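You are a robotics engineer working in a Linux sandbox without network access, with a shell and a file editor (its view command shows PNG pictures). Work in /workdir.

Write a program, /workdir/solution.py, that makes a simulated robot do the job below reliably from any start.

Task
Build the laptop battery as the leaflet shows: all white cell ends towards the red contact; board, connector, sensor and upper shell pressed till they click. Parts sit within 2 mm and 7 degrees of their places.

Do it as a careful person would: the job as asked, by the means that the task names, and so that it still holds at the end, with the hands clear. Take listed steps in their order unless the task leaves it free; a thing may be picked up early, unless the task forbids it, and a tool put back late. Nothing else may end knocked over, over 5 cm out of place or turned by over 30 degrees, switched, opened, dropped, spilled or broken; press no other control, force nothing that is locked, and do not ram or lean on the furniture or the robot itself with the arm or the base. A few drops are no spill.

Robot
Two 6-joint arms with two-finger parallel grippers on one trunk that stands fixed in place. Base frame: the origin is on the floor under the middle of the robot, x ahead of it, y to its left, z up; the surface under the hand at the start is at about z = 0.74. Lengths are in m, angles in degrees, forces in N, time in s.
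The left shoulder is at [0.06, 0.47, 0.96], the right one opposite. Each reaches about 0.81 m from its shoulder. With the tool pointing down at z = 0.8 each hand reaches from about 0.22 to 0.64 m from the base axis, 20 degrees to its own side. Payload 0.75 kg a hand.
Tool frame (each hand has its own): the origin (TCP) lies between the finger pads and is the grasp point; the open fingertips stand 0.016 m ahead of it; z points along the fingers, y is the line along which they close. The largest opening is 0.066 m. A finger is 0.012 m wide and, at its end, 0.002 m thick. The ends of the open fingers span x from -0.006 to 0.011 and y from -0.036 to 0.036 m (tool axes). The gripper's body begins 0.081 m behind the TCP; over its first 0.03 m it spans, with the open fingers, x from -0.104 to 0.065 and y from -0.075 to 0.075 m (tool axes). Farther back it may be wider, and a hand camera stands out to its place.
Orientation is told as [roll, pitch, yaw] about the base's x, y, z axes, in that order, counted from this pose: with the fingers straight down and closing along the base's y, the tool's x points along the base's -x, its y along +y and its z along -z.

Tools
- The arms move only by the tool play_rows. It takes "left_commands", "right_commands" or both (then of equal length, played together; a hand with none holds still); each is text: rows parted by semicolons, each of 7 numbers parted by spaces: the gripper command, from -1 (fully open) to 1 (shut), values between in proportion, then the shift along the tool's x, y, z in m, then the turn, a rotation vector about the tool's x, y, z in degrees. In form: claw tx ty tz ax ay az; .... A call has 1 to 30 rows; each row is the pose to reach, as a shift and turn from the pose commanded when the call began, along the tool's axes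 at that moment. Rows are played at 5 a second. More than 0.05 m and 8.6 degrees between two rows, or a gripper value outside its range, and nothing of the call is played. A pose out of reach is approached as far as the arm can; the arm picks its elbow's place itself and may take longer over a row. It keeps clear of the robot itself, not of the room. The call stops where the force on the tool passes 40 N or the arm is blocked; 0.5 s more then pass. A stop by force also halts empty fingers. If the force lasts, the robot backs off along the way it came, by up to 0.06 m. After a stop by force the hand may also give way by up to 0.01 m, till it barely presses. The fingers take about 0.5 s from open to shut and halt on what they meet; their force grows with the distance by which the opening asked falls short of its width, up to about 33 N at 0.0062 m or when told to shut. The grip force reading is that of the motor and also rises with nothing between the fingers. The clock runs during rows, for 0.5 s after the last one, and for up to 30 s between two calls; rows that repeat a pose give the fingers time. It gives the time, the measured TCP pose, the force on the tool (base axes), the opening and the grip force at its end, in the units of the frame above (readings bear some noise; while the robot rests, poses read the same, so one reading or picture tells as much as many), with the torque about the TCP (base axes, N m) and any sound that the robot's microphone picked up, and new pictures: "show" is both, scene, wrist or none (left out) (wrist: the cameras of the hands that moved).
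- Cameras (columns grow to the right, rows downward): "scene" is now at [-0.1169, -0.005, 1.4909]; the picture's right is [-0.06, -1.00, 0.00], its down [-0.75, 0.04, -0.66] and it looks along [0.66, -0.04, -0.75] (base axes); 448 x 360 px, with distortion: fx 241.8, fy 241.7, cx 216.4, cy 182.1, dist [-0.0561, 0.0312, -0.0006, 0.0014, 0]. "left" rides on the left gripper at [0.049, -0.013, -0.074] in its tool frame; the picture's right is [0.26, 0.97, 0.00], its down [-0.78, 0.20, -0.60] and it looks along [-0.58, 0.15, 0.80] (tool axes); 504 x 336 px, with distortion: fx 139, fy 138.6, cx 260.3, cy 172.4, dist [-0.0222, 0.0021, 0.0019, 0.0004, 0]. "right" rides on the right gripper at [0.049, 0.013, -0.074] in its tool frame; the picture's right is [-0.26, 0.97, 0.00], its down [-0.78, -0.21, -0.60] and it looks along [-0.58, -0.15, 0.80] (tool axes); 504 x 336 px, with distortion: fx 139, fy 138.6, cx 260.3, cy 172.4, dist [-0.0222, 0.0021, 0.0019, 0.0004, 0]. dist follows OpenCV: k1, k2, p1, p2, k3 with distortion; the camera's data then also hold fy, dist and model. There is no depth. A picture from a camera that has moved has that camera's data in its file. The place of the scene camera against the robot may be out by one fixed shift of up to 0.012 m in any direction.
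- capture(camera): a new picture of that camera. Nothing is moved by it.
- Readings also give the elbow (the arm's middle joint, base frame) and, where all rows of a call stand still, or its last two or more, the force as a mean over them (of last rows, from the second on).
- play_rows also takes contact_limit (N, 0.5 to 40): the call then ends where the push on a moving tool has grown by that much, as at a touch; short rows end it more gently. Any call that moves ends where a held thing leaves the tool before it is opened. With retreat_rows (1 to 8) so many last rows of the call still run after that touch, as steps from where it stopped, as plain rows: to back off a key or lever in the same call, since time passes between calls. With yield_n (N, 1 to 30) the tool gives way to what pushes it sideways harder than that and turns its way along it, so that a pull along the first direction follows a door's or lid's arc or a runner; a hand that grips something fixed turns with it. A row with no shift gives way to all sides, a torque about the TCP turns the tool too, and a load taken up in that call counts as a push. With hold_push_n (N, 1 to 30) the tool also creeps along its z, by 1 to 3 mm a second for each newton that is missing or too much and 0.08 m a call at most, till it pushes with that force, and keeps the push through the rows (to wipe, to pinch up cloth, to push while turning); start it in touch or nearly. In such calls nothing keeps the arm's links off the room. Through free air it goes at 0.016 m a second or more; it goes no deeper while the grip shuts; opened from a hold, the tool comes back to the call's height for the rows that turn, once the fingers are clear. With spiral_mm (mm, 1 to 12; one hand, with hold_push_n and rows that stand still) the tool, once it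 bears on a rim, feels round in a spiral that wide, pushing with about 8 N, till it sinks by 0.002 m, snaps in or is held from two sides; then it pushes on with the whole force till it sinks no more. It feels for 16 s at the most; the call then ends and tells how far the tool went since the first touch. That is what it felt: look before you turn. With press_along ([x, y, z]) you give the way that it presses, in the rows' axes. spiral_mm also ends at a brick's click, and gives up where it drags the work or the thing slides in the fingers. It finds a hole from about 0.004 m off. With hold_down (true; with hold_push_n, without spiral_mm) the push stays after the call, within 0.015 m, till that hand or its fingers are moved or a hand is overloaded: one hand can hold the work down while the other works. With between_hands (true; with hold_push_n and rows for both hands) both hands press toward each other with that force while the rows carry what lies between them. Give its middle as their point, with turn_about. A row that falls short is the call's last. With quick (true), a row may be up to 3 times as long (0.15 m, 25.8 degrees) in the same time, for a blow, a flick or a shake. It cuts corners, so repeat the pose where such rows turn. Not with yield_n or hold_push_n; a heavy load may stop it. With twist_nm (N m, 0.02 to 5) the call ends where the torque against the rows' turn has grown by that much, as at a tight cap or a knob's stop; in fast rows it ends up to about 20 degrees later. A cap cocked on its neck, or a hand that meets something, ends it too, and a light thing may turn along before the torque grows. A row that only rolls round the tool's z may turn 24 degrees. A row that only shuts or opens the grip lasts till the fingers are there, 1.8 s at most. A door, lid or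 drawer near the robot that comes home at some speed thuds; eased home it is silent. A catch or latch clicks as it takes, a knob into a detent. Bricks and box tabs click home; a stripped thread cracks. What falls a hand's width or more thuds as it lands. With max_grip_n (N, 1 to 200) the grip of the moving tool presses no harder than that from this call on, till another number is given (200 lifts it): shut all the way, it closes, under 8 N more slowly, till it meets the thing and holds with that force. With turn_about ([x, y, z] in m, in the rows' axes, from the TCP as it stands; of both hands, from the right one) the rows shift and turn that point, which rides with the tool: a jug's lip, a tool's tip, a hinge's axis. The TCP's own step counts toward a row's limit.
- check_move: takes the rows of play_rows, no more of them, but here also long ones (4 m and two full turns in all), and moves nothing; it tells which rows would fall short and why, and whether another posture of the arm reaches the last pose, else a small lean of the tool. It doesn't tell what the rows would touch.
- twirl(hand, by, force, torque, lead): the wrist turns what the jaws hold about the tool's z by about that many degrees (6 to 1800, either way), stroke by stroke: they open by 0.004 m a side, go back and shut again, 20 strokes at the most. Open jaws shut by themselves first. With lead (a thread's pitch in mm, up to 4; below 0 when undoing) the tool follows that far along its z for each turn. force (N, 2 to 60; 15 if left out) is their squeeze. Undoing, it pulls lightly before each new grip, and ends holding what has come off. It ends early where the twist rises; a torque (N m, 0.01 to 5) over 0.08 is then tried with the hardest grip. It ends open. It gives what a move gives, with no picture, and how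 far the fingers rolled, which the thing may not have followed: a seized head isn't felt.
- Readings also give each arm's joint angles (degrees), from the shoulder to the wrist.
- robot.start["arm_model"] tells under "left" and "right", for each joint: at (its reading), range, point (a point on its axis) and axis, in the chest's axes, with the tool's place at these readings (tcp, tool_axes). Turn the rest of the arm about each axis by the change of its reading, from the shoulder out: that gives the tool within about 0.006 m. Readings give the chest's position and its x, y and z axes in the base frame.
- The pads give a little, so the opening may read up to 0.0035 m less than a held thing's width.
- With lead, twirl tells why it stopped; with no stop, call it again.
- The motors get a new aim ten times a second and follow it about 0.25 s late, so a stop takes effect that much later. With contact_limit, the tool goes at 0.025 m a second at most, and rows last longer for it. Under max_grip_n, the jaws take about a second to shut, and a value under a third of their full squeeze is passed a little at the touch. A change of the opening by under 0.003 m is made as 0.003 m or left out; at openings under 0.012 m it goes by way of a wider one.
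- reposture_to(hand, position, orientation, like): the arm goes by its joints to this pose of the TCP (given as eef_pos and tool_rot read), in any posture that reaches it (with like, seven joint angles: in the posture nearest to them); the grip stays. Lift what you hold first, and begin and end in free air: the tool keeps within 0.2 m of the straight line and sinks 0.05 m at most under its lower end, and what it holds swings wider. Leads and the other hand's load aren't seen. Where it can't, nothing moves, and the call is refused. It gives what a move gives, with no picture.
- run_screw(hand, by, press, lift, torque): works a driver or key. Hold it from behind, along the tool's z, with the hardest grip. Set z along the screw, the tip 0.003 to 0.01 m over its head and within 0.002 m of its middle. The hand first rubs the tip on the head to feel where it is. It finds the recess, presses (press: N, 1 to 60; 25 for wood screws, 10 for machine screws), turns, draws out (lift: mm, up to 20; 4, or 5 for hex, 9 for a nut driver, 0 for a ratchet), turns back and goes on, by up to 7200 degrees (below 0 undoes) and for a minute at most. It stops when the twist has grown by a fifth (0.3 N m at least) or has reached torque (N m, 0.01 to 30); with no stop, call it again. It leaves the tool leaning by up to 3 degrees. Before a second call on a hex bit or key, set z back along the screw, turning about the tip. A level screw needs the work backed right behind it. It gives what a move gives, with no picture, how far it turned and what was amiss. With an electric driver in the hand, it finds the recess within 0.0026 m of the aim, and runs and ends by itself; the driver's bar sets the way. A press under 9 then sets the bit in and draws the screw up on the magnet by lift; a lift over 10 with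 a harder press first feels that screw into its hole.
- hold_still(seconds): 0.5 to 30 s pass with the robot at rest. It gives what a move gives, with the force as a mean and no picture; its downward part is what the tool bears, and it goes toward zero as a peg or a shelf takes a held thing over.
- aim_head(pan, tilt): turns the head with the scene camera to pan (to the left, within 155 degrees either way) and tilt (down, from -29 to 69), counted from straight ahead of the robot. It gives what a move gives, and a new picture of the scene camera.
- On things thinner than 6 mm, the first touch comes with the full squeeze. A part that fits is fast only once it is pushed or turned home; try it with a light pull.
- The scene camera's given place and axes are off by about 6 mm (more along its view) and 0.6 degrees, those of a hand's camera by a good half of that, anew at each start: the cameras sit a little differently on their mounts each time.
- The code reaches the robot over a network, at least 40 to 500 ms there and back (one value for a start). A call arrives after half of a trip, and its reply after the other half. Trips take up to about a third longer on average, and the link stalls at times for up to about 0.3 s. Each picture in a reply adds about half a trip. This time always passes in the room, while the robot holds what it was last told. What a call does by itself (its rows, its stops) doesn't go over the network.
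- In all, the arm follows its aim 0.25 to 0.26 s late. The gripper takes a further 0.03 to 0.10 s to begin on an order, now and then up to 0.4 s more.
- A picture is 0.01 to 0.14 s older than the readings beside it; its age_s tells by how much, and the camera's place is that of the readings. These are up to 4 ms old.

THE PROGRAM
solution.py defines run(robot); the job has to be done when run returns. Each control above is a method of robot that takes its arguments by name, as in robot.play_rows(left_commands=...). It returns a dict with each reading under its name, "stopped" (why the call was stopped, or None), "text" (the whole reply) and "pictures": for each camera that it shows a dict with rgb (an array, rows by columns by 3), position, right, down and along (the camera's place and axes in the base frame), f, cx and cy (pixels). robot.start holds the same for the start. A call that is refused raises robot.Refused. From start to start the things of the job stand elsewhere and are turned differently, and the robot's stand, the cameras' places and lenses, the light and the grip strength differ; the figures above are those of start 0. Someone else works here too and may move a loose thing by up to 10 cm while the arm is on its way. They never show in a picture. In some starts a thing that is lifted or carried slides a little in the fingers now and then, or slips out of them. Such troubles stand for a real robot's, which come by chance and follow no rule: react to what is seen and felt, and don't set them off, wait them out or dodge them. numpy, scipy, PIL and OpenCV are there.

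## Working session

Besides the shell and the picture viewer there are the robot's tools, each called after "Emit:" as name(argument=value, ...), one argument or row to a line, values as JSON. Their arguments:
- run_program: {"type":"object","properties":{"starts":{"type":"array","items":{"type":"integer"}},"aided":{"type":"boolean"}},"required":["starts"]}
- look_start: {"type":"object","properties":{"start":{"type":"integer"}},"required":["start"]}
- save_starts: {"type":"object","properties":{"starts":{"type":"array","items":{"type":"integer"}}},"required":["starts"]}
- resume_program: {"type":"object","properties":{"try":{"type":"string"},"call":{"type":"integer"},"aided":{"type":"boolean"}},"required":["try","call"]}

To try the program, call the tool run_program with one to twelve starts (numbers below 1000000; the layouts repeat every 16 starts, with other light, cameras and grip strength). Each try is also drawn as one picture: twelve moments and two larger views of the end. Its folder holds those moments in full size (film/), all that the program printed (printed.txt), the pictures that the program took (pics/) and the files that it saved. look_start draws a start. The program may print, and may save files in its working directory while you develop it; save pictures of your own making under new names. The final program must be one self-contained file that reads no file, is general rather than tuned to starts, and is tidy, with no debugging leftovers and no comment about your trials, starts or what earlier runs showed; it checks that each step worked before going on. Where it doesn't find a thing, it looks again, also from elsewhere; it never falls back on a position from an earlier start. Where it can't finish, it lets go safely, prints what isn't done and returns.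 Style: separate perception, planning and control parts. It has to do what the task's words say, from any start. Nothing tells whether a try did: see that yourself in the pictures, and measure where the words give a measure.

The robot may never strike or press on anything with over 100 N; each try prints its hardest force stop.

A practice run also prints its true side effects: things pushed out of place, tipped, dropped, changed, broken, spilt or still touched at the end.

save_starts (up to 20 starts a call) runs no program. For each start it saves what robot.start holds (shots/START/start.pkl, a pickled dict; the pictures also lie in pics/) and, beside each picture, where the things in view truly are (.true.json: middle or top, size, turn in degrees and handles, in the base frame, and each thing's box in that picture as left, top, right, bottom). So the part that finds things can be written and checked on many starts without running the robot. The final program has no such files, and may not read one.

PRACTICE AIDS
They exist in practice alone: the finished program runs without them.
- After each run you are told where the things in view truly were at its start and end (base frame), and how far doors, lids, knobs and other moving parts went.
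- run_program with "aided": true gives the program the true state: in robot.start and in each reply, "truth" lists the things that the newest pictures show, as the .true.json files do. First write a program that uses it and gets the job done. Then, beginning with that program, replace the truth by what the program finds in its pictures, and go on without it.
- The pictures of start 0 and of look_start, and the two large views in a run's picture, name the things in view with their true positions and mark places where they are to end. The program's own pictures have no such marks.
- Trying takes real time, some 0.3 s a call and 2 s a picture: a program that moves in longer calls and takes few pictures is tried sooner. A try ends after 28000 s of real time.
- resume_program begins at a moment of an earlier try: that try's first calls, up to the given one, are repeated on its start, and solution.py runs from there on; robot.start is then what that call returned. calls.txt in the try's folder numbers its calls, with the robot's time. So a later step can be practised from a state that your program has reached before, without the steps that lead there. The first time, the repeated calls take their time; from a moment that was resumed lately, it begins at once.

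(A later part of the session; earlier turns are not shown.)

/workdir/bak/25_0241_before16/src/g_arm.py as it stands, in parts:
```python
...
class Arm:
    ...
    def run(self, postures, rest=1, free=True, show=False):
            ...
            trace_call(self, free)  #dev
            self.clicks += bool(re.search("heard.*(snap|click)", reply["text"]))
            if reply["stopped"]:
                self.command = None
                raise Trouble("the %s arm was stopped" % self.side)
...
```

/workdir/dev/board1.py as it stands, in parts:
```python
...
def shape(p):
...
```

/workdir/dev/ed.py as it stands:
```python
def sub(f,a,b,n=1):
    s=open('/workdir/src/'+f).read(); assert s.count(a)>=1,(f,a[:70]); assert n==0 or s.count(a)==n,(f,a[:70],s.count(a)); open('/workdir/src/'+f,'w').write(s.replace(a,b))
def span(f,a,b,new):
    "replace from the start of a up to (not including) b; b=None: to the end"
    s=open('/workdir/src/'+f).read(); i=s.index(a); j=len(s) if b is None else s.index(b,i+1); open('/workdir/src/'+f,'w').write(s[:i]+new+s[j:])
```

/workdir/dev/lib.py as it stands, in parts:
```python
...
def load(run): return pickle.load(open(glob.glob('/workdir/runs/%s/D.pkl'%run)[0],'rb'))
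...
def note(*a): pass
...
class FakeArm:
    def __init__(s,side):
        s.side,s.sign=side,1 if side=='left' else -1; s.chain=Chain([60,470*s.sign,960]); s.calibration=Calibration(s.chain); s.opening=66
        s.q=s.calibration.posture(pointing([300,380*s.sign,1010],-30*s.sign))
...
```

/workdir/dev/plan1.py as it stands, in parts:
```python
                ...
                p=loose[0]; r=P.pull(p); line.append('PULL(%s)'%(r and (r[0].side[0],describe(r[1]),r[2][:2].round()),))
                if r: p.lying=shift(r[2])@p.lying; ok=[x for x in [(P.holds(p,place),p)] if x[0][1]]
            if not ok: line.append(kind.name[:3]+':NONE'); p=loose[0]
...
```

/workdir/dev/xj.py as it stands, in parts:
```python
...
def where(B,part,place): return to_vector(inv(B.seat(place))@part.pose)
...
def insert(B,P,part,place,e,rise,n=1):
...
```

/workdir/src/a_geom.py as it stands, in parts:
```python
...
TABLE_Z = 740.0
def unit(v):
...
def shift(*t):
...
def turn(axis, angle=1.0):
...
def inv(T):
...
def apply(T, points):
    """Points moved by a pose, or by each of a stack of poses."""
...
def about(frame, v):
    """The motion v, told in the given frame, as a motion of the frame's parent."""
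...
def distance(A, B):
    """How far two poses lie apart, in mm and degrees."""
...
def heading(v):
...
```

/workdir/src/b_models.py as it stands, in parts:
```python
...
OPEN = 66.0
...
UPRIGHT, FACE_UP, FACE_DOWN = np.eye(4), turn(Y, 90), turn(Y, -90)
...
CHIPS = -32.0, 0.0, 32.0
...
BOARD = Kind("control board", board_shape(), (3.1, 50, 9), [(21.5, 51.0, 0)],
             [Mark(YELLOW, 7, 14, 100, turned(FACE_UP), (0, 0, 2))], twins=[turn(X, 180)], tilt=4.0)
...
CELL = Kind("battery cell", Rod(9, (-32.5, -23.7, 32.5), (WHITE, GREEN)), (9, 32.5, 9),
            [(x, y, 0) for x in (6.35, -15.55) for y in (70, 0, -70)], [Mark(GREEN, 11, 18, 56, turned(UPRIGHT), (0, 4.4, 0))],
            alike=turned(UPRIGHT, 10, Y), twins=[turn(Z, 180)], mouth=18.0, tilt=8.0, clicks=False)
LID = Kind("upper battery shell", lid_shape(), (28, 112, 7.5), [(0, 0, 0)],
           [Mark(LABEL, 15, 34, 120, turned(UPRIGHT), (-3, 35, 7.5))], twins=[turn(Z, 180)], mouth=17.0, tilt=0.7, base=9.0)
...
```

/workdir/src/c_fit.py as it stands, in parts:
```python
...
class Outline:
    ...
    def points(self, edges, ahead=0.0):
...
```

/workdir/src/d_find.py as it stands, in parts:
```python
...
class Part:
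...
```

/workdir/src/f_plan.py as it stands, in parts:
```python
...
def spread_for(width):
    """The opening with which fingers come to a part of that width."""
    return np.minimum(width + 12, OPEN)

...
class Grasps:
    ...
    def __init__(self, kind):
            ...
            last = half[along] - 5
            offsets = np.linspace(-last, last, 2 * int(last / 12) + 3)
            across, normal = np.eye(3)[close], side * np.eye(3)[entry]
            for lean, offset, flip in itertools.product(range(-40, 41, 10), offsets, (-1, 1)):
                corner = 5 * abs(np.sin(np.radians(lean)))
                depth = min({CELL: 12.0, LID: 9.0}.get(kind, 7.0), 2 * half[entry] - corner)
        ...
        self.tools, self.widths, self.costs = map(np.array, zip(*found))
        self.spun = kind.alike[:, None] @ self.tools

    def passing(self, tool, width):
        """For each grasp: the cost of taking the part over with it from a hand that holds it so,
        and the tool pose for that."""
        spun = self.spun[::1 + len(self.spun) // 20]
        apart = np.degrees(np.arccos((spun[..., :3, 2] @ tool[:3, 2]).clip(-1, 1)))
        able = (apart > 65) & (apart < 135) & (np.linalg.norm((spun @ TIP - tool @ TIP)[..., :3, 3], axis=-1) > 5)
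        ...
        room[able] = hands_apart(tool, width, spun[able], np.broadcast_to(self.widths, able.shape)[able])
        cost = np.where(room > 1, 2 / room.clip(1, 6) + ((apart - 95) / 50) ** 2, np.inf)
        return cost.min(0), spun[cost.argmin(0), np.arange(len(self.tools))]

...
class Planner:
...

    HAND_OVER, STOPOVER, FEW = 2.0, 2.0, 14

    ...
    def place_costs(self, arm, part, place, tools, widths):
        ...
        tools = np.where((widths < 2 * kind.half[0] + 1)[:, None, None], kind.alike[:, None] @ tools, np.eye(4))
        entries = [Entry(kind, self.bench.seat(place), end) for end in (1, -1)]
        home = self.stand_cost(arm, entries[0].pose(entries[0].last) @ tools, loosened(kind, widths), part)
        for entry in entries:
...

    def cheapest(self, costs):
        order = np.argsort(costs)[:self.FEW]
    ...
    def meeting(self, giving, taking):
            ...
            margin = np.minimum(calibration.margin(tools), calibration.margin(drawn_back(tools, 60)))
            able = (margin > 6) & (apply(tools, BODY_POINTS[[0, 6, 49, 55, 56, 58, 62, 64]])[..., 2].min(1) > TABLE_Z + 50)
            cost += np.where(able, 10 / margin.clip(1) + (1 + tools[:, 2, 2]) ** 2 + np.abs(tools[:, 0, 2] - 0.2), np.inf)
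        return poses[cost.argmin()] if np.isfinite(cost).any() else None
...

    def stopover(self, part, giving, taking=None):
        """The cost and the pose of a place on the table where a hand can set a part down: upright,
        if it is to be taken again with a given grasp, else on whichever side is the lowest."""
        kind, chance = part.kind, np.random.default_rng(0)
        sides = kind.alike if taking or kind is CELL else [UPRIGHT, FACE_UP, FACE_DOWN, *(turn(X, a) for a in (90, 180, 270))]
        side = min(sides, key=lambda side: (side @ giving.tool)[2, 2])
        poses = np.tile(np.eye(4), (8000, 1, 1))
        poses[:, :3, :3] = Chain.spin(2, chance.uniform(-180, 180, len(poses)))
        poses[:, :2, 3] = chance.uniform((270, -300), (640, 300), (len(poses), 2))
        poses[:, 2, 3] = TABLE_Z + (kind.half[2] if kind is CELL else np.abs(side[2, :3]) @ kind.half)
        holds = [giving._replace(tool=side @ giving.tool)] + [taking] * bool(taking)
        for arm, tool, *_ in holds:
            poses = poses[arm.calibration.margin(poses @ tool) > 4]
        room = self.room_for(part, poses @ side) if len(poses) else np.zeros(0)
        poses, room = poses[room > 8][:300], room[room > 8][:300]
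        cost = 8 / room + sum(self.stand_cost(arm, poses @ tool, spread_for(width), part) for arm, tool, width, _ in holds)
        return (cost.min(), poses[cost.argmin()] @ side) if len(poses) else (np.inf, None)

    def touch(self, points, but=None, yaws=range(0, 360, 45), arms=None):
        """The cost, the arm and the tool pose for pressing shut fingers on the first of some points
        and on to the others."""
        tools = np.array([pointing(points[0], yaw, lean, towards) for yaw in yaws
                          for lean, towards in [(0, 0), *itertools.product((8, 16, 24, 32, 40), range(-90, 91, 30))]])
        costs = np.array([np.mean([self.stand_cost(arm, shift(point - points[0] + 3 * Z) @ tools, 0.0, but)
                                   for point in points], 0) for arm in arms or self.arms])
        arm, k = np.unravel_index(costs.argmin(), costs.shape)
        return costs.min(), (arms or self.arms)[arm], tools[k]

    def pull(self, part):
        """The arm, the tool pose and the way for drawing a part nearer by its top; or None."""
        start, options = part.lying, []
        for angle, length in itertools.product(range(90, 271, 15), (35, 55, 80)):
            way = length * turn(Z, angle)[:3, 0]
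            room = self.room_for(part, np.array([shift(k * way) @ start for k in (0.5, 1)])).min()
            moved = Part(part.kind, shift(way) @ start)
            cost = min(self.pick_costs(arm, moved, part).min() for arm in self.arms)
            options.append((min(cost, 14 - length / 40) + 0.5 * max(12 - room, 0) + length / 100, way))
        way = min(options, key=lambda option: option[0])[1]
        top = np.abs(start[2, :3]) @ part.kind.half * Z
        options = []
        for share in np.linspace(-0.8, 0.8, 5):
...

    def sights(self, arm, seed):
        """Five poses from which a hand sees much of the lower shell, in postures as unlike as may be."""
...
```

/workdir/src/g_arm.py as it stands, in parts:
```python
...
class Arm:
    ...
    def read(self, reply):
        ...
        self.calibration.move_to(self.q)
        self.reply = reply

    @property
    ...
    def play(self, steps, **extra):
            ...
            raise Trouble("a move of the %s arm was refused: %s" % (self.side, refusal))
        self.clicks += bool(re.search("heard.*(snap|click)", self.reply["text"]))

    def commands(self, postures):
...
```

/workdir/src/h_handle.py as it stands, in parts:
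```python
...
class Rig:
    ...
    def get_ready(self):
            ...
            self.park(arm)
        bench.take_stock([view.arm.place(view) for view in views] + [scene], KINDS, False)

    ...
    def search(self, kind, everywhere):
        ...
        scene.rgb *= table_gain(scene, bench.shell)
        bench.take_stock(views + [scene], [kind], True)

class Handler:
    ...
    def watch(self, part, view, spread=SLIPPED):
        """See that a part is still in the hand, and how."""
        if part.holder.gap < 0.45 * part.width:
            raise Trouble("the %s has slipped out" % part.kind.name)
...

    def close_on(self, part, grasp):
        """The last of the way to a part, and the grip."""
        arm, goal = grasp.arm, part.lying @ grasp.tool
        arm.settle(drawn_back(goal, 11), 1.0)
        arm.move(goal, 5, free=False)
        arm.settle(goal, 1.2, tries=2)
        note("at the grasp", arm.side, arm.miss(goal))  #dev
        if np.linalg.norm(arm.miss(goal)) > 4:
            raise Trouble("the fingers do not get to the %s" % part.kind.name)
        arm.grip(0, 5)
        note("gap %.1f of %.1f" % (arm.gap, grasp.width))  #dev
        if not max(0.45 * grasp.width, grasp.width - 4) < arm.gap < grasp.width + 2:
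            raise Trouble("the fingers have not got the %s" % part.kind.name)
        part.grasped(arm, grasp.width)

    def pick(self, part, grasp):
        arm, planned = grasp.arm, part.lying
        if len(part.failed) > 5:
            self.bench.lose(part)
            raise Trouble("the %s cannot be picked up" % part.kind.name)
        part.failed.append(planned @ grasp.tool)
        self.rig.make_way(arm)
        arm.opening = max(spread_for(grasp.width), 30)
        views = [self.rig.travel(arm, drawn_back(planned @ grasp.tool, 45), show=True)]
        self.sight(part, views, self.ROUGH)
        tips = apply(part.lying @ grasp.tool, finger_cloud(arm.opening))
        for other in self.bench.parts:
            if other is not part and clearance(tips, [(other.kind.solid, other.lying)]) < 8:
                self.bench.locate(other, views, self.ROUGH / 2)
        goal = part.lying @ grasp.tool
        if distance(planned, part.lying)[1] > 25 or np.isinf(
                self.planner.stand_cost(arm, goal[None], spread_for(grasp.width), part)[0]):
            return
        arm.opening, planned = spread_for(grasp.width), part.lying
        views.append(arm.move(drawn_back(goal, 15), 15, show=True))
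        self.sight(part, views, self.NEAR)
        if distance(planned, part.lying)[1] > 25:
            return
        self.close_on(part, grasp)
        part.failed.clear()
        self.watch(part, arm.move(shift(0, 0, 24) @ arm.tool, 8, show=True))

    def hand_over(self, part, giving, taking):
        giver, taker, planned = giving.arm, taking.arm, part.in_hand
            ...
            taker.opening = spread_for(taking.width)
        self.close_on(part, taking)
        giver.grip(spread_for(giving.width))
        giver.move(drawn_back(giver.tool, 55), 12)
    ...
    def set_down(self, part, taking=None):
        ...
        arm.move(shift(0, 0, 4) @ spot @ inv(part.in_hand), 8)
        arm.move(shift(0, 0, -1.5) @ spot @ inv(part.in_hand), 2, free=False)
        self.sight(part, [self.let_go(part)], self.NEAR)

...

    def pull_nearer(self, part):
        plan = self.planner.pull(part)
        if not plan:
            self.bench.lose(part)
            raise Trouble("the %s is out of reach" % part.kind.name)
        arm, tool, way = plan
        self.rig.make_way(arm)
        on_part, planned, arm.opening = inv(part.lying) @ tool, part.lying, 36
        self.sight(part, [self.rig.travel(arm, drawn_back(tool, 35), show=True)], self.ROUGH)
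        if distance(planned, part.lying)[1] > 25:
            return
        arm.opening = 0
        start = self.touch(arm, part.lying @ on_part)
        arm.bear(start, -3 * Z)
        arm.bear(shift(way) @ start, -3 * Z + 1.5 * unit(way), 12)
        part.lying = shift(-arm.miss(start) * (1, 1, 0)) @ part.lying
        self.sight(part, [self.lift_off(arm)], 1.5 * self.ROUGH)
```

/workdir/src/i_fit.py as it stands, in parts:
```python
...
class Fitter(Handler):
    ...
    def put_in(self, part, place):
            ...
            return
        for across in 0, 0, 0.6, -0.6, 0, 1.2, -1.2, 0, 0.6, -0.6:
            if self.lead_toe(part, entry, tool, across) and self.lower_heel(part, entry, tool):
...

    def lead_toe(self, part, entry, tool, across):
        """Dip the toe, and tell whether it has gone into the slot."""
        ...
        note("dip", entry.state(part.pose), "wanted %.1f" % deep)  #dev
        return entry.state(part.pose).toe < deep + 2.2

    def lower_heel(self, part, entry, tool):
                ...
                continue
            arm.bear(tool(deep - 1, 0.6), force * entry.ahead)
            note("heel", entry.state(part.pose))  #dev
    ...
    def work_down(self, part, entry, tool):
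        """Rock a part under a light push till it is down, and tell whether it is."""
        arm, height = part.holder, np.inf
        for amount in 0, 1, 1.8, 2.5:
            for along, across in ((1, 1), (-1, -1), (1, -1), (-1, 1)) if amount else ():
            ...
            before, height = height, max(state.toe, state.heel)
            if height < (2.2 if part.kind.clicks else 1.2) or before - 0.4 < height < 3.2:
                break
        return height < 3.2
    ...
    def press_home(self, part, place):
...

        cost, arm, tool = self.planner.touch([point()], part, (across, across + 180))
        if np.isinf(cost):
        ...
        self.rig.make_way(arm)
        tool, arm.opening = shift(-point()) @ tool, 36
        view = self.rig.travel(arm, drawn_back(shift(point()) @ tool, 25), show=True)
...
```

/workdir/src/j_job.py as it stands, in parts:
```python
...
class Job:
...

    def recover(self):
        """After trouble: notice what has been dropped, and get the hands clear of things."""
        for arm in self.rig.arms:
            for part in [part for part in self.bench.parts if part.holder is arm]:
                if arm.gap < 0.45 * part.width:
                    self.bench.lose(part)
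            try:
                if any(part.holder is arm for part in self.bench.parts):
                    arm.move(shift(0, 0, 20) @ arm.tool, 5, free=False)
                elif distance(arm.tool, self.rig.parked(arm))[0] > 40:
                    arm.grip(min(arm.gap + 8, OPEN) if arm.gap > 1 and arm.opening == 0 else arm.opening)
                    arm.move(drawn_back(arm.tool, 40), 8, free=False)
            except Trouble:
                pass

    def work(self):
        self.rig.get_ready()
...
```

```bash
cd /workdir; python3 - <<'E'
import sys; sys.path.insert(0,'dev')
from ed import *
f='f_plan.py'
sub(f,'''            offsets = np.linspace(-last, last, 2 * int(last / 12) + 3)
''','''            offsets = np.linspace(-last, last, 2 * int(last / 12) + 3)
            if kind is BOARD and close == 0:
                offsets = CHIPS if entry == 2 else ()
''')
sub(f,'''        self.spun = kind.alike[:, None] @ self.tools
''','''        self.spun = kind.alike[:, None] @ self.tools
        self.sides = kind.alike if kind is CELL else [UPRIGHT, FACE_UP, FACE_DOWN, *(turn(X, a) for a in (90, 180, 270))]

    def side_for(self, tool):
        """How a part comes to lie when it is set down by a hand that holds it so."""
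        return min(self.sides, key=lambda side: (side @ tool)[2, 2])
''')
sub(f,'''        cost = np.where(room > 1, 2 / room.clip(1, 6) + ((apart - 95) / 50) ** 2, np.inf)
''','''        room /= np.where(np.abs(spun[..., :3, 1] @ tool[:3, 1]) > 0.8, 4, 1)
        cost = np.where(room > 1, 2 / room.clip(1, 6) + ((apart - 95) / 50) ** 2, np.inf)
''')
span(f,'    HAND_OVER, STOPOVER','    def cheapest(','''    REGRASP, FEW = 2.0, 14

    def __init__(self, bench, arms):
        self.bench, self.arms, self.tried = bench, arms, []

    def other(self, arm):
        return self.arms[1] if arm is self.arms[0] else self.arms[0]

    @staticmethod
    def closeness(tools, poses, way):
        """For a stack of tool poses: from 0 for each that is far from some poses to 1 for each that is the same."""
        return sum(np.exp(-np.linalg.norm((tools - T)[..., :3, :] / (0.6, 0.6, 0.6, way), axis=(-2, -1))) for T in poses)

    def stand_cost(self, arm, tools, openings, but=None, spare=1.0):
        """What it costs to have the tool at a stack of poses; infinite where it cannot be.
        Plans for later keep something to spare, so that a closer look does not upset them."""
        cost, able = np.full(tools.shape[:-2], np.inf), tools[..., 2, 2] < -0.6 - 0.06 * spare
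        margin = np.zeros(able.shape)
        margin[able] = np.minimum(arm.calibration.margin(tools[able]),
                                  arm.calibration.margin(drawn_back(tools[able], 35)) + 1)
        able &= margin > 2.5 * spare
        if able.any():
            solids, chosen = self.bench.solids(but), tools[able]
            tips, body = apply(chosen, finger_cloud(np.broadcast_to(openings, able.shape)[able])), apply(chosen, BODY_POINTS)
            beside = clearance(tips, solids)
            over = np.minimum(clearance(body, solids), body[..., 2].min(1) - TABLE_Z)
            depth = self.bench.clutter.depth(body) if self.bench.clutter else 0
            cost[able] = np.where((tips[..., 2].min(1) > TABLE_Z - 5 + 2 * spare) & (beside > spare - 0.8) & (over > 6 * spare),
                                  2 / (1 + beside.clip(0)) ** 2 + 8 / over.clip(3) + 4 / margin[able].clip(2)
                                  + 3 * (1 + chosen[:, 2, 2]) + 0.1 * depth + 10 * self.closeness(chosen, arm.mishaps, 60),
                                  np.inf)
        return cost

    def pick_costs(self, arm, part, but=None):
        """For each symmetry and grasp; a grasp like one that has been tried in vain costs more."""
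        grasps = GRASPS[part.kind]
        tools = part.lying @ grasps.spun
        return (self.stand_cost(arm, tools, spread_for(grasps.widths), but or part) + grasps.costs
                + 2 * self.closeness(tools, self.tried, 20))

    def place_costs(self, arm, part, place, tools, widths, spare=1.0):
        """For each end that may lead, each symmetry and each of the tool poses."""
        kind, costs = part.kind, []
        tools = np.where((widths < 2 * kind.half[0] + 1)[:, None, None], kind.alike[:, None] @ tools, np.eye(4))
        entries, part = [Entry(kind, self.bench.seat(place), end) for end in (1, -1)], part
        home = self.stand_cost(arm, entries[0].pose(entries[0].last) @ tools, loosened(kind, widths), part, spare)
        for entry in entries:
            costs.append(np.full(home.shape, np.inf))
            able = np.isfinite(home)
            leading = entry.pose(max(kind.mouth - entry.rise, 0), 1, 1.5) @ tools[able]
            costs[-1][able] = 0.6 * home[able] + 0.4 * self.stand_cost(
                arm, leading, np.broadcast_to(widths, able.shape)[able], part, spare)
        return np.array(costs)

    def entry(self, part, place):
        """The cost, the symmetry and the way for putting a part in as it is held; or None."""
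        costs = self.place_costs(part.holder, part, place, inv(part.in_hand)[None], np.array([part.width]), 0.0)[..., 0]
        end, spin = np.unravel_index(costs.argmin(), costs.shape)
        if np.isfinite(costs.min()):
            return costs.min(), inv(part.kind.alike[spin]), Entry(part.kind, self.bench.seat(place), (1, -1)[end])

    def holds(self, part, place):
        """The least cost of bringing a part to its place, and the series of grasps for that: it may change
        hands twice, of which the first time by way of the table. If it is held, that grasp is the first."""
        grasps, plans, starts = GRASPS[part.kind], [(np.inf, None)], []
        ends = {arm: self.place_costs(arm, part, place, grasps.tools, grasps.widths).min((0, 1)) + 2 * grasps.costs
                for arm in self.arms}
        if part.holder:
            held, direct = Grasp(part.holder, inv(part.in_hand), part.width), self.entry(part, place)
            starts.append((0.0, held, UPRIGHT, lambda: grasps.passing(held.tool, held.width)))
            plans += [(direct[0] + 2 * grasps.cost_like(held.tool), [held])] if direct else []
        for arm in () if part.holder else self.arms:
            costs = self.pick_costs(arm, part)
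            spins, costs = part.kind.alike[costs.argmin(0)], costs.min(0)
            for k in {*self.cheapest(costs), *self.cheapest(costs + ends[arm])[:1]}:
                grasp = Grasp(arm, spins[k] @ grasps.tools[k], grasps.widths[k])
                starts.append((costs[k], grasp, spins[k], functools.partial(grasps.passing_from, k)))
                plans.append((costs[k] + ends[arm][k], [grasp]))
        best, fee = min(plans, key=lambda plan: plan[0]), self.REGRASP + 0.5 * part.regrasps
        starts.sort(key=lambda start: start[0])
        for cost, *start in starts:
            best = self.by_hand_over(part, ends, best, fee, cost + fee, *start)
        for cost, grasp, *_ in starts[:4]:
            best = self.by_stopover(part, ends, best, fee, cost + fee + grasps.cost_like(grasp.tool), grasp)
        return best

    def by_hand_over(self, part, ends, best, fee, start, grasp, spin, passing):
        """The best plan so far, or a better one in which the other hand takes over from that grasp."""
        grasps, giver, taker = GRASPS[part.kind], grasp.arm, self.other(grasp.arm)
        if start + min(ends[taker].min(), fee + ends[giver].min()) >= best[0]:
            return best
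        onward, tools = passing()
        options = [(start + (onward + ends[taker])[k], k, None) for k in self.cheapest(onward + ends[taker])[:3]]
        for last in self.cheapest(ends[giver]) if part.kind not in (CELL, LID) else ():
            rest = start + fee + ends[giver][last]
            if rest < best[0]:
                via = onward + grasps.costs + grasps.passing_from(last)[0]
                options += [(rest + via[k], k, last) for k in self.cheapest(via)[:2]]
        for cost, k, last in sorted(options, key=lambda option: option[0]):
            series = [grasp, Grasp(taker, spin @ tools[k], grasps.widths[k], True)]
            series += [] if last is None else [Grasp(giver, spin @ grasps.tools[last], grasps.widths[last], True)]
            if cost < best[0] and all(self.meeting(*pair) is not None for pair in zip(series, series[1:])):
                return cost, series
        return best

    def by_stopover(self, part, ends, best, fee, start, grasp):
        """The best plan so far, or a better one in which the part is set down from that grasp."""
        grasps, options = GRASPS[part.kind], []
        above = np.where((part.kind is CELL) | ((grasps.side_for(grasp.tool) @ grasps.tools)[:, 2, 2] < -0.7), 0, np.inf)
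        for arm in self.arms:
            options += [(ends[arm][k], [Grasp(arm, grasps.tools[k], grasps.widths[k])])
                        for k in self.cheapest(ends[arm] + above)[:2]]
            for last in self.cheapest(np.where(above, ends[arm], np.inf))[:4] if start + fee + 1 < best[0] else ():
                via = fee + ends[arm][last] + grasps.costs + grasps.passing_from(last)[0] + above
                options += [(via[k], [Grasp(self.other(arm), grasps.tools[k], grasps.widths[k]),
                                      Grasp(arm, grasps.tools[last], grasps.widths[last], True)])
                            for k in self.cheapest(via)[:1]]
        for cost, series in sorted(options, key=lambda option: option[0]):
            if start + cost + 1 < best[0] and (len(series) == 1 or self.meeting(*series) is not None):
                cost += start + self.stopover(part, grasp, series[0])[0]
                best = min(best, (cost, [grasp, *series]), key=lambda plan: plan[0])
        return best

''')
sub(f,'''        entries, part = [Entry(kind, self.bench.seat(place), end) for end in (1, -1)], part
''','''        entries = [Entry(kind, self.bench.seat(place), end) for end in (1, -1)]
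''')
sub(f,'''            able = (margin > 6) & (apply(tools, BODY_POINTS[[0, 6, 49, 55, 56, 58, 62, 64]])[..., 2].min(1) > TABLE_Z + 50)
''','''            body = apply(tools, BODY_POINTS[[0, 6, 49, 55, 56, 58, 62, 64]]).min(1)
            able = (margin > 6) & (body[:, 2] > TABLE_Z + 50) & (body[:, 0] > 180)
''')
span(f,'    def stopover(self','    def sights(','''    def stopover(self, part, giving, taking=None):
        """The cost and the pose of a place on the table where a hand can set a part down, and
        where it can be taken again with a given grasp."""
        kind, chance, side = part.kind, np.random.default_rng(0), GRASPS[part.kind].side_for(giving.tool)
        poses = np.tile(np.eye(4), (8000, 1, 1))
        poses[:, :3, :3] = Chain.spin(2, chance.uniform(-180, 180, len(poses)))
        poses[:, :2, 3] = chance.uniform((270, -300), (640, 300), (len(poses), 2))
        poses[:, 2, 3] = TABLE_Z + (kind.half[2] if kind is CELL else np.abs(side[2, :3]) @ kind.half)
        holds = [giving._replace(tool=side @ giving.tool)]
        holds += [taking if kind is CELL else taking._replace(tool=side @ taking.tool)] if taking else []
        for arm, tool, *_ in holds:
            poses = poses[arm.calibration.margin(poses @ tool) > 4]
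        room = self.room_for(part, poses @ side) if len(poses) else np.zeros(0)
        poses, room = poses[room > 8][:300], room[room > 8][:300]
        cost = 12 / room + sum(self.stand_cost(arm, poses @ tool, spread_for(width), part) for arm, tool, width, _ in holds)
        return (cost.min(), poses[cost.argmin()] @ side) if np.isfinite(cost).any() else (np.inf, None)

    def touch(self, stations, yaws=range(0, 360, 30)):
        """The cost, the arm and the tool pose for bringing shut fingers to the first of some points and
        on to the others; with each point goes the part that may be touched there."""
        start = stations[0][0]
        tools = np.array([pointing(start, yaw, lean, towards) for yaw in yaws
                          for lean, towards in [(0, 0), *itertools.product(range(8, 49, 8), range(-90, 91, 15))]])
        costs = np.array([np.mean([self.stand_cost(arm, shift(point - start) @ tools, 0.0, but)
                                   for point, but in stations], 0) for arm in self.arms])
        arm, k = np.unravel_index(costs.argmin(), costs.shape)
        return costs.min(), self.arms[arm], tools[k]

    def pull(self, part):
        """The arm, the tool pose behind a part, the way to draw it nearer and where it will then lie; or None."""
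        T, options = part.lying, []
        for quarter in range(4):
            side = shift(T[:3, 3]) @ turn(Z, heading(T[:3, 1]) + 90 * quarter)
            half = np.abs(apply(inv(side) @ T, np.concatenate(part.kind.shape.corners))).max(0)
            for lever in np.linspace(-0.9, 0.9, 5 if half[1] > 40 else 1) * half[1] * (half[1] > 40) if side[0, 0] > 0.4 else ():
                tips = [apply(side, (half[0] + gap, lever, max(half[2] - 7, 2.5 - half[2]))) for gap in (4, 9, 15)]
                for length in 30, 55, 80:
                    spread = 0.64 * (half[0] ** 2 + half[1] ** 2)
                    share = length / (lever ** 2 + spread)
                    moved = Part(part.kind, about(side, [-share * spread, 0, 0, 0, 0, np.degrees(share * lever)]) @ T)
                    pick = min(self.pick_costs(arm, moved, part).min() for arm in self.arms)
                    room = self.room_for(part, moved.lying[None])[0]
                    options.append((min(pick, 14 - length / 40) + 0.3 * max(10 - room, 0) + length / 60,
                                    tips, side[:3, 0], length, moved.lying))
        best = np.inf, None
        for cost, tips, behind, length, moved in sorted(options, key=lambda option: option[0]):
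            for tip, gap in zip(tips, (4, 9, 15)) if cost < best[0] else ():
                way = -(length + 6) * behind
                touch, arm, tool = self.touch([(tip, None), (tip + 4 * behind + way, part)])
                if cost + touch + gap / 20 < best[0]:
                    best = cost + touch + gap / 20, (arm, shift(4 * behind) @ tool, way, moved)
        return best[1]

''')
E
sed -i 's/r=P.pull(p); line.append(.*$/r=P.pull(p); line.append("PULL(%s)"%(r and (r[0].side[0],describe(r[1]),r[2][:2].round(),(r[3][:2,3]-p.lying[:2,3]).round()),))/; s/if r: p.lying=shift(r\[2\])@p.lying/if r: p.lying=r[3]/' dev/plan1.py; rm /tmp/clut*.pkl
(timeout 570 dev/py dev/plan1.py 0 1 2 3 4 5 6 7 > /tmp/p0.txt 2>&1 &) ; timeout 570 dev/py dev/plan1.py 8 9 10 11 12 13 14 15 > /tmp/p1.txt 2>&1; sleep 20; cat /tmp/p0.txt /tmp/p1.txt | sed 's/array//g; s/cel://g'
```

```text
Traceback (most recent call last):
  File "/workdir/dev/plan1.py", line 19, in <module>
    plans=[(P.holds(p,place),p) for p in loose[:1 if kind is not CELL else 6]]; ok=[x for x in plans if x[0][1]]
            ~~~~~~~^^^^^^^^^
  File "/workdir/src/f_plan.py", line 219, in holds
    ends = {arm: self.place_costs(arm, part, place, grasps.tools, grasps.widths).min((0, 1)) + 2 * grasps.costs
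                 ~~~~~~~~~~~~~~~~^^^^^^^^^^^^^^^^^^^^^^^^^^^^^^^^^^^^^^^^^^^^^^^
  File "/workdir/src/f_plan.py", line 199, in place_costs
    home = self.stand_cost(arm, entries[0].pose(entries[0].last) @ tools, loosened(kind, widths), part, spare)
  File "/workdir/src/f_plan.py", line 183, in stand_cost
    + 3 * (1 + chosen[:, 2, 2]) + 0.1 * depth + 10 * self.closeness(chosen, arm.mishaps, 60),
                                                                            ^^^^^^^^^^^
AttributeError: 'FakeArm' object has no attribute 'mishaps'
Traceback (most recent call last):
  File "/workdir/dev/plan1.py", line 19, in <module>
    plans=[(P.holds(p,place),p) for p in loose[:1 if kind is not CELL else 6]]; ok=[x for x in plans if x[0][1]]
            ~~~~~~~^^^^^^^^^
  File "/workdir/src/f_plan.py", line 219, in holds
    ends = {arm: self.place_costs(arm, part, place, grasps.tools, grasps.widths).min((0, 1)) + 2 * grasps.costs
                 ~~~~~~~~~~~~~~~~^^^^^^^^^^^^^^^^^^^^^^^^^^^^^^^^^^^^^^^^^^^^^^^
  File "/workdir/src/f_plan.py", line 199, in place_costs
    home = self.stand_cost(arm, entries[0].pose(entries[0].last) @ tools, loosened(kind, widths), part, spare)
  File "/workdir/src/f_plan.py", line 183, in stand_cost
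    + 3 * (1 + chosen[:, 2, 2]) + 0.1 * depth + 10 * self.closeness(chosen, arm.mishaps, 60),
                                                                            ^^^^^^^^^^^
AttributeError: 'FakeArm' object has no attribute 'mishaps'
```

```bash
cd /workdir; sed -i 's/s.opening=66$/s.opening=66; s.mishaps=[]/' dev/lib.py; sed -i 's/^def trace_case.*/def trace_case(*a): pass/' dev/lib.py
(timeout 570 dev/py dev/plan1.py 0 1 2 3 4 5 6 7 > /tmp/p0.txt 2>&1 &) ; (timeout 570 dev/py dev/plan1.py 8 9 10 11 12 13 14 15 > /tmp/p1.txt 2>&1 &) ; sleep 3
python3 - <<'E'
import sys; sys.path.insert(0,'dev')
from ed import *
f='g_arm.py'
sub(f,'''        self.clicks += bool(re.search("heard.*(snap|click)", self.reply["text"]))
''','')
sub(f,'''        self.reply = reply
''','''        self.clicks += bool(re.search("heard.*(snap|click)", reply["text"]))
        self.reply = reply
''')
f='h_handle.py'
sub(f,'KINDS, False)','KINDS, True)'); sub(f,'[kind], True)','[kind], False)')
sub(f,'if part.holder.gap < 0.45 * part.width:','if part.dropped:')
span(f,'    def close_on(','    def hand_over(','''    def close_on(self, part, grasp):
        """The last of the way to a part, and the grip."""
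        arm, goal = grasp.arm, part.lying @ grasp.tool
        part.tries, part.shaky = part.tries + 1, True
        arm.settle(drawn_back(goal, 11), 1.0)
        arm.move(goal, 5, free=False)
        arm.settle(goal, 1.2, tries=2)
        note("at the grasp", arm.side, arm.miss(goal))  #dev
        if np.linalg.norm(arm.miss(goal)) > 4:
            raise Trouble("the fingers do not get to the %s" % part.kind.name)
        arm.grip(0, 5)
        note("gap %.1f of %.1f" % (arm.gap, grasp.width))  #dev
        if not max(0.45 * grasp.width, grasp.width - 4) < arm.gap < grasp.width + 0.5:
            raise Trouble("the fingers have not got the %s" % part.kind.name)
        part.grasped(arm, grasp.width)

    def pick(self, part, grasp):
        arm, planned = grasp.arm, part.lying
        if part.tries > 3:
            self.bench.lose(part)
            raise Trouble("the %s cannot be picked up" % part.kind.name)
        part.tries += 1
        self.planner.tried.append(planned @ grasp.tool)
        self.rig.make_way(arm)
        arm.opening = max(spread_for(grasp.width), 30)
        views = [self.rig.travel(arm, drawn_back(planned @ grasp.tool, 45), show=True)]
        self.sight(part, views, self.ROUGH)
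        tips = apply(part.lying @ grasp.tool, finger_cloud(arm.opening))
        for other in self.bench.parts:
            if other is not part and other.place is None and clearance(tips, [(other.kind.solid, other.lying)]) < 8:
                self.bench.locate(other, views, self.ROUGH / 2)
        if distance(planned, part.lying)[1] > 25 or np.isinf(
                self.planner.stand_cost(arm, part.lying @ grasp.tool[None], spread_for(grasp.width), part, 0.3)[0]):
            return self.planner.tried.pop()
        arm.opening, planned = spread_for(grasp.width), part.lying
        views.append(arm.move(drawn_back(planned @ grasp.tool, 15), 15, show=True))
        self.sight(part, views, self.NEAR)
        if distance(planned, part.lying)[1] > 25:
            return self.planner.tried.pop()
        self.close_on(part, grasp)
        self.planner.tried.pop()
        self.watch(part, arm.move(shift(0, 0, 24) @ arm.tool, 8, show=True))

''')
sub(f,'''        self.close_on(part, taking)
        giver.grip(''','''        part.regrasps += 1
        self.close_on(part, taking)
        giver.grip(''')
sub(f,'''        arm.move(shift(0, 0, -1.5) @ spot @ inv(part.in_hand), 2, free=False)
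''','''        arm.bear(spot @ inv(part.in_hand), -2.5 * Z, 4)
        part.regrasps += 1
''')
span(f,'    def pull_nearer(',None,'''    def pull_nearer(self, part):
        """Hook the fingertips behind a part that is too far away to be gripped, and draw it nearer."""
        plan = self.planner.pull(part)
        if not plan:
            self.bench.lose(part)
            raise Trouble("the %s is out of reach" % part.kind.name)
        arm, tool, way, moved = plan
        note("pull", arm.side, tool[:3, 3], tool[:3, 2], way)  #dev
        self.rig.make_way(arm)
        planned, arm.opening = part.lying, 36
        self.sight(part, [self.rig.travel(arm, drawn_back(shift(0, 0, 12) @ tool, 35), show=True)], self.ROUGH)
        if np.greater(distance(planned, part.lying), (8, 10)).any():
            return
        tool, arm.opening = part.lying @ inv(planned) @ tool, 0
        arm.move(shift(0, 0, 14) @ tool, 12)
        arm.settle(shift(0, 0, 12) @ tool, 1.5)
        arm.move(shift(0, 0, -1.5) @ tool, 3, free=False)
        arm.move(shift(way - Z) @ tool, 4, free=False)
        arm.move(shift(way - Z) @ tool, free=False)
        note("pulled", arm.miss(shift(way) @ tool))  #dev
        part.lying = moved
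        arm.move(shift(-4 * unit(way)) @ arm.tool, 2, free=False)
        self.sight(part, [self.lift_off(arm)], 1.5 * self.ROUGH)
''')
f='i_fit.py'
span(f,'        for across in 0, 0, 0.6','    def lead_toe','''        part.twins, part.evidence, clicks = part.twins[:1], part.evidence[:1], arm.clicks
        for across in 0, 0, 0.6, -0.6, 0, 1.2, -1.2, 0, 0.6, -0.6:
            if self.lead_toe(part, entry, tool, across) and self.lower_heel(part, entry, tool):
                if kind is CELL or self.work_down(part, entry, tool):
                    break
            if arm.clicks > clicks:
                break
            arm.relax()
        else:
            self.planner.tried.append(arm.tool)
            raise Trouble("the %s does not find its slot" % kind.name)
        if kind.clicks and arm.clicks == clicks:
            self.press(arm, -self.bench.shell[:3, 0])
        view = self.let_go(part)
        part.lying, part.clicked = self.bench.seat(place) @ shift(0, 0, 1), kind.clicks and arm.clicks > clicks
        self.review(part, place, view)

''')
sub(f,'''        return entry.state(part.pose).toe < deep + 2.2''','''        return entry.state(part.pose).toe < (deep + top) / 2''')
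sub(f,'arm.bear(tool(deep - 1, 0.6), force * entry.ahead)','arm.bear(tool(deep - 1, 0.6), force * entry.ahead - (force - 0.3) * Z)')
sub(f,'''        arm, height = part.holder, np.inf
''','''        arm, height, clicks = part.holder, np.inf, part.holder.clicks
''')
sub(f,'''            if height < (2.2 if part.kind.clicks else 1.2) or before - 0.4 < height < 3.2:
                break''','''            if height < (2.2 if part.kind.clicks else 1.2) or before - 0.4 < height < 3.2 or arm.clicks > clicks:
                break''')
sub(f,'self.planner.touch([point()], part, (across, across + 180))','self.planner.touch([(point() + 3 * Z, part)], (across, across + 180))')
sub(f,'tool, arm.opening = shift(-point()) @ tool, 36','tool, arm.opening = shift(-point() - 3 * Z) @ tool, 36')
f='f_plan.py'
sub(f,'''            costs[-1][able] = 0.6 * home[able] + 0.4 * self.stand_cost(''','''            costs[-1][able] = 0.6 * home[able] + 3 * self.closeness(leading, self.tried, 20) + 0.4 * self.stand_cost(''')
f='j_job.py'
span(f,'    def recover(','    def work(','''    def recover(self):
        """After trouble: notice what has been dropped, and get the hands clear of things, empty ones first."""
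        for part in [part for part in self.bench.parts if part.holder and part.dropped]:
            self.bench.lose(part)
        holders = [part.holder for part in self.bench.parts]
        for arm in sorted(self.rig.arms, key=lambda arm: arm in holders):
            try:
                if arm in holders:
                    arm.move(shift(0, 0, 20) @ arm.tool, 5, free=False)
                elif distance(arm.tool, self.rig.parked(arm))[0] > 40:
                    arm.grip(min(arm.gap + 8, OPEN) if arm.gap > 0.5 and arm.opening == 0 else arm.opening)
                    arm.move(drawn_back(arm.tool, 40), 8, free=False)
            except Trouble:
                pass

''')
E
sleep 200; cat /tmp/p0.txt /tmp/p1.txt | sed 's/array//g; s/cel://g'
```

```text
0 17s mi:RL 4.2 br:R 1.6 br:R 0.9 pl:R 0.9 boa:Rl 4.3 con:Rlr 5.7 PULL(('r', 'lean 40', ([-67., -54.]), ([-62., -50.]))) sen:RLr 8.7 L 1.3 R 1.1 Lr 4.6 L 1.0 L 3.1!6 PULL(None) bat:NONE she:Lr 9.1
1 14s mi:RL 4.1 br:RL 4.1 br:R 3.1 pl:R 1.0 boa:Rl 5.0 con:Rl 3.8 sen:Lr 4.3 L 1.3 L 1.2 R 1.9 L 0.9 L 1.1 Lr 4.8 she:L 3.7!1
2 7s mi:R 2.0 br:R 1.1 br:R 0.9 pl:R 0.9 boa:Rlr 7.1 con:Rlr 8.4 sen:Lr 3.9 R 1.3 R 1.1 R 2.1 L 1.3 R 4.0!4 Lr 10.6!54 she:R 1.6
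3 9s mi:RL 4.1 br:RL 4.1 br:R 3.1 pl:R 1.0 PULL(('r', 'lean 32', ([-61.,  -3.]), ([-42.,  -2.]))) boa:Rl 4.0 con:Rl 3.7 sen:Rl 7.2!7 L 1.3 L 1.1 R 2.0 L 0.9 L 1.0 L 1.7!1 she:Rl 9.4
4 23s mi:L 3.5!2 br:RL 5.7!2 br:LL 5.3 pl:LL 9.3 boa:Rl 11.2!68 con:Lrl 5.8 sen:RRl 7.6 L 1.5 L 1.3 L 2.6 L 1.8 L 2.3 L 2.3 she:L 0.8
5 8s mi:RL 4.3 br:RL 4.4 br:R 1.1 pl:R 0.9 boa:Rl 3.9 con:Rl 5.8 sen:RLr 7.3 L 1.3 L 1.3 Lr 4.9 L 1.2 L 1.4 L 8.9!57 she:L 3.9
6 6s mi:L 2.1 br:RL 4.0 br:RL 4.1 pl:R 1.6 boa:Rl 3.8 con:Lrl 9.9 sen:Rl 7.0!27 L 1.4 L 1.1 L 2.0 L 1.1 L 1.3!0 L 6.9!49 she:L 8.3!67
7 11s mi:RL 4.2 br:RL 4.2 br:R 1.1 pl:R 0.9 boa:Rl 6.8!8 con:Rlr 6.9 sen:RLr 7.1 L 1.3 L 1.3 Lr 4.5 L 1.0 L 1.0 Lr 6.9!26 PULL(('r', 'lean 32', ([-61.,  -1.]), ([-25.,  -0.]))) she:R 3.6
8 14s mi:RL 4.2 br:R 1.5 br:R 0.9 pl:R 0.9 boa:Rl 4.5 con:Rlr 5.7 sen:Rlr 11.2 L 1.3 R 1.1 R 2.0 L 1.0 L 1.6 Lr 8.7!43 she:RR 8.7!7
9 12s mi:RL 4.4 br:R 3.5 br:R 1.0 pl:R 2.0!10 boa:Rl 11.6!33 con:Lr 3.3 sen:RLr 8.5!7 L 1.4 R 1.3 R 1.9 L 1.0 Lr 5.0!1 Lr 5.5 PULL(None) upp:NONE
10 11s mi:RL 4.4 br:RL 4.4 br:RL 5.2 pl:R 1.5 boa:Rl 3.9 con:Rl 5.8 sen:Lr 6.0 L 1.3 L 1.3 R 2.1 L 0.9 L 0.9 L 1.5 PULL(('l', 'lean 32', ([-36.,  -1.]), ([-14.,  -0.]))) she:L 5.7
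11 10s mi:RL 4.1 br:RL 4.2 br:RL 4.9 pl:R 1.5 boa:Rl 4.9 con:Lr 6.0 sen:RLr 9.0 L 1.3 L 1.3 R 2.0 L 1.0 LL 5.4 L 10.3!80 she:L 6.1
12 5s mi:RL 4.5 br:R 1.5 br:R 0.9 pl:R 0.9 boa:Rl 4.5 con:Rlr 5.8 sen:RLr 7.3 L 1.3 R 1.1 Lr 4.7 L 1.0 L 1.5 Lr 4.3 she:R 3.2
13 6s mi:RL 4.3 br:R 1.5 br:R 0.9 pl:R 0.9 boa:Rl 4.7 con:Rlr 6.4 sen:RLr 7.0 L 1.3 R 1.1 R 1.9 L 1.0 R 1.0 Lr 4.0 she:R 3.6
14 13s mi:RL 4.0 br:RL 4.0 br:RL 4.0 pl:R 1.6 boa:Rl 3.7 con:Rl 3.8 L 1.4 L 1.1 L 1.6 L 1.0 L 1.0 L 1.1 she:L 3.8
15 10s mi:RL 4.1 br:RL 4.1 br:R 3.1 pl:R 1.0 boa:Rl 3.9 con:Rl 3.7 sen:Lr 5.0 L 1.3 L 1.1 R 1.9 L 0.9 L 1.0 L 1.2 she:LL 5.1
```

```bash
cd /workdir; cat > /tmp/t.py <<'E'
from lib import *
S=pickle.load(open('/workdir/shots/0/start.pkl','rb')); m=S['arm_model']['left']
print(m['range'],m['at'],m['point'])
ch=Chain([60,470,960])
for lean in range(20,71,5):
    for z in (742,748):
        best=0
        for r in range(600,820,2):
            T=pointing([60+r,470,z],0,lean,0); q=ch.inverse(T)
            if ch.margin(q)>2.5: best=r; qb=q
        lows=[apply(pointing([60+best,470,z],yaw,lean,0),BODY_POINTS)[:,2].min()-740 for yaw in(0,90,180)]
        print(lean,z,best,qb,np.round(lows))
E
dev/py /tmp/t.py 2>&1 || (cp /tmp/t.py dev/t.py; dev/py dev/t.py)
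```

```text
[[-175.0, 175.0], [-104.0, 70.0], [0.0, 0.0], [2.0, 178.0], [-175.0, 175.0], [-105.0, 126.0], [-175.0, 175.0]] [53.27, 22.86, 0.0, 63.48, -0.06, 94.53, 53.07] [[0.06, 0.47, -0.048], [0.06, 0.47, 0.0], [0.06, 0.47, 0.0], [0.1625, 0.3326, 0.2533], [0.2819, 0.1726, 0.2661], [0.3415, 0.0927, 0.2724], [0.3407, 0.094, 0.1677]]
20 742 662 [ 0.   67.6  36.54  0.   55.86  0.  ] [69. 66. 55.]
20 748 664 [ 0.   67.85 34.86  0.   57.29  0.  ] [75. 72. 61.]
25 742 678 [ 0.   67.74 37.64  0.   49.62  0.  ] [61. 56. 43.]
25 748 680 [ 0.   67.91 36.1   0.   50.99  0.  ] [67. 62. 49.]
30 742 692 [ 0.   67.6  39.62  0.   42.79  0.  ] [52. 47. 31.]
30 748 694 [ 0.   67.68 38.25  0.   44.07  0.  ] [58. 53. 37.]
35 742 706 [ 0.   68.03 40.71  0.   36.26  0.  ] [43. 37. 18.]
35 748 708 [ 0.   68.04 39.48  0.   37.48  0.  ] [49. 43. 24.]
40 742 716 [ 0.   67.69 43.7   0.   28.6   0.  ] [33. 27.  6.]
40 748 718 [ 0.   67.6  42.67  0.   29.73  0.  ] [39. 33. 12.]
45 742 726 [ 0.   68.04 45.56  0.   21.4   0.  ] [23. 16. -6.]
45 748 728 [ 0.   67.87 44.67  0.   22.45  0.  ] [29. 22. -0.]
50 742 732 [ 0.   67.9  48.75  0.   13.34  0.  ] [ 13.   6. -19.]
50 748 734 [ 0.   67.64 48.03  0.   14.33  0.  ] [ 19.  12. -13.]
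55 742 0 [ 0.   67.64 48.03  0.   14.33  0.  ] [  3.  -5. -31.]
55 748 0 [ 0.   67.64 48.03  0.   14.33  0.  ] [  9.   1. -25.]
60 742 0 [ 0.   67.64 48.03  0.   14.33  0.  ] [ -7. -15. -43.]
60 748 0 [ 0.   67.64 48.03  0.   14.33  0.  ] [ -1.  -9. -37.]
65 742 0 [ 0.   67.64 48.03  0.   14.33  0.  ] [-17. -26. -55.]
65 748 0 [ 0.   67.64 48.03  0.   14.33  0.  ] [-11. -20. -49.]
70 742 0 [ 0.   67.64 48.03  0.   14.33  0.  ] [-27. -36. -66.]
70 748 0 [ 0.   67.64 48.03  0.   14.33  0.  ] [-21. -30. -60.]
```

```bash
cd /workdir; python3 - <<'E'
import sys; sys.path.insert(0,'dev')
from ed import *
f='f_plan.py'
sub(f,'return np.minimum(width + 12, OPEN)','return np.minimum(np.where(width < 10, width + 12, width + 9.5), OPEN)')
sub(f,'''self.by_hand_over(part, ends, best, fee, cost + fee, *start)''','''self.by_hand_over(part, ends, best, fee, cost + fee + 5 * (part.kind is LID), *start)''')
span(f,'    def touch(self','    def sights(','''    def touch(self, part, points, yaws=range(0, 360, 30)):
        """The cost, the arm and the tool pose for bringing shut fingers to the first of some points on a part,
        and on to the others."""
        tools = np.array([pointing(points[0], yaw, lean, towards) for yaw in yaws
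                          for lean, towards in [(0, 0), *itertools.product(range(8, 49, 8), range(-90, 91, 15))]])
        costs = np.array([np.mean([self.stand_cost(arm, shift(point - points[0]) @ tools, 0.0, part, 0.5)
                                   for point in points], 0) for arm in self.arms])
        arm, k = np.unravel_index(costs.argmin(), costs.shape)
        return costs.min(), self.arms[arm], tools[k]

    def pull(self, part):
        """The arm, the tool pose behind a part, the way to draw it nearer and where it will then lie; or None."""
        T, best = part.lying, (np.inf, None)
        for side in (shift(T[:3, 3]) @ turn(Z, heading(T[:3, 1]) + 90 * quarter) for quarter in range(4)):
            half = np.abs(apply(inv(side) @ T, np.concatenate(part.kind.shape.corners))).max(0)
            levers = np.linspace(8 - half[1], half[1] - 8, 5) if half[1] > 40 else [0.0]
            for lever, gap in itertools.product(levers if side[0, 0] > 0.4 else (), (16, 12, 8)):
                tip = apply(side, (half[0] + gap - 7 * (part.kind is CELL), lever, max(half[2] - 2, 3 - half[2])))
                touch, arm, tool = self.touch(part, [tip, tip - 50 * side[:3, 0]])
                for length in (30, 55, 80) if touch - gap / 4 < best[0] else ():
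                    spread = 0.64 * (half[0] ** 2 + half[1] ** 2)
                    share = length / (lever ** 2 + spread)
                    moved = Part(part.kind, about(side, [-share * spread, 0, 0, 0, 0, np.degrees(share * lever)]) @ T)
                    pick = min(self.pick_costs(other, moved, part).min() for other in self.arms)
                    cost = (touch - gap / 4 + min(pick, 14 - length / 40) + length / 60
                            + 0.3 * max(10 - self.room_for(part, moved.lying[None])[0], 0))
                    if cost < best[0]:
                        best = cost, (arm, tool, -(length + gap / 2) * side[:3, 0], moved.lying)
        return best[1]

''')
sub('i_fit.py','self.planner.touch([(point() + 3 * Z, part)], (','self.planner.touch(part, [point() + 3 * Z], (')
f='h_handle.py'
span(f,'        arm.move(shift(0, 0, 14) @ tool, 12)','        note("pulled"','''        arm.move(shift(0, 0, 12) @ tool, 12)
        arm.settle(shift(0, 0, 9) @ tool, 1.5)
        arm.move(shift(0, 0, -3) @ tool, 3, free=False)
        arm.bear(shift(way - 4 * Z) @ tool, unit(way) - 0.5 * Z, 18)
''')
E
(timeout 570 dev/py dev/plan1.py 0 3 7 > /tmp/p0.txt 2>&1 &) ; timeout 570 dev/py dev/plan1.py 9 10 8 > /tmp/p1.txt 2>&1; sleep 10; cat /tmp/p0.txt /tmp/p1.txt | sed 's/array//g; s/cel://g'
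```

```text
0 16s mi:RL 4.2 br:R 1.6 br:R 0.9 pl:R 0.9 boa:Rl 4.3 con:Rlr 5.8 PULL(('r', 'lean 40', ([-68., -55.]), ([-62., -50.]))) sen:RLr 8.7 L 1.3 R 1.1 Lr 4.6 L 1.0 L 3.1!6 Lr 8.6!31 she:L 10.5
3 13s mi:RL 4.1 br:RL 4.1 br:R 3.1 pl:R 1.0 PULL(('r', 'lean 32', ([-63.,  -3.]), ([-43.,  -2.]))) boa:Rl 4.0 con:Rl 3.7 sen:Rl 7.2!7 L 1.3 L 1.1 R 2.0 L 0.9 L 1.0 L 1.7!1 she:R 11.1
7 13s mi:RL 4.2 br:RL 4.2 br:R 1.1 pl:R 0.9 boa:Rl 6.8!8 con:Rlr 6.9 sen:RLr 7.1 L 1.3 L 1.3 Lr 4.5 L 1.0 L 1.1 Lr 6.5!14 PULL(('r', 'lean 32', ([-63.,  -1.]), ([-24.,  -0.]))) she:R 3.7
9 17s mi:RL 4.4 br:R 3.5 br:R 1.0 pl:R 2.0!10 boa:Rl 11.6!33 con:Lr 3.3 sen:RLr 8.5!7 L 1.4 R 1.3 R 1.9 L 1.0 L 4.7 Lr 4.9!1 PULL(('r', 'lean 48', ([-87., -15.]), ([-35.,  -6.]))) she:R 4.6
10 11s mi:RL 4.4 br:RL 4.4 br:RL 5.2 pl:R 1.5 boa:Rl 3.9 con:Rl 5.8 sen:Lr 6.0 L 1.3 L 1.3 R 2.1 L 0.9 L 0.9 L 1.5 PULL(('l', 'lean 40', ([-38.,  -1.]), ([-13.,  -0.]))) she:L 5.8
8 9s mi:RL 4.2 br:R 1.5 br:R 0.9 pl:R 0.9 boa:Rl 4.5 con:Rlr 5.8 sen:Rlr 11.3 L 1.3 R 1.1 R 2.0 L 1.0 L 1.6 Lr 8.7!43 she:RR 8.7!7
```

```bash
cd /workdir; dev/build && python3 -m pyflakes solution.py 2>/dev/null | head; grep -n "failed\|\.falls\|\.rests\|kind\.mark\b\|HAND_OVER\|STOPOVER" src/*.py; dev/save r16
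```

```text
src/d_detect.py:175:        for rest, ground in itertools.product(mark.rests, grounds):
```

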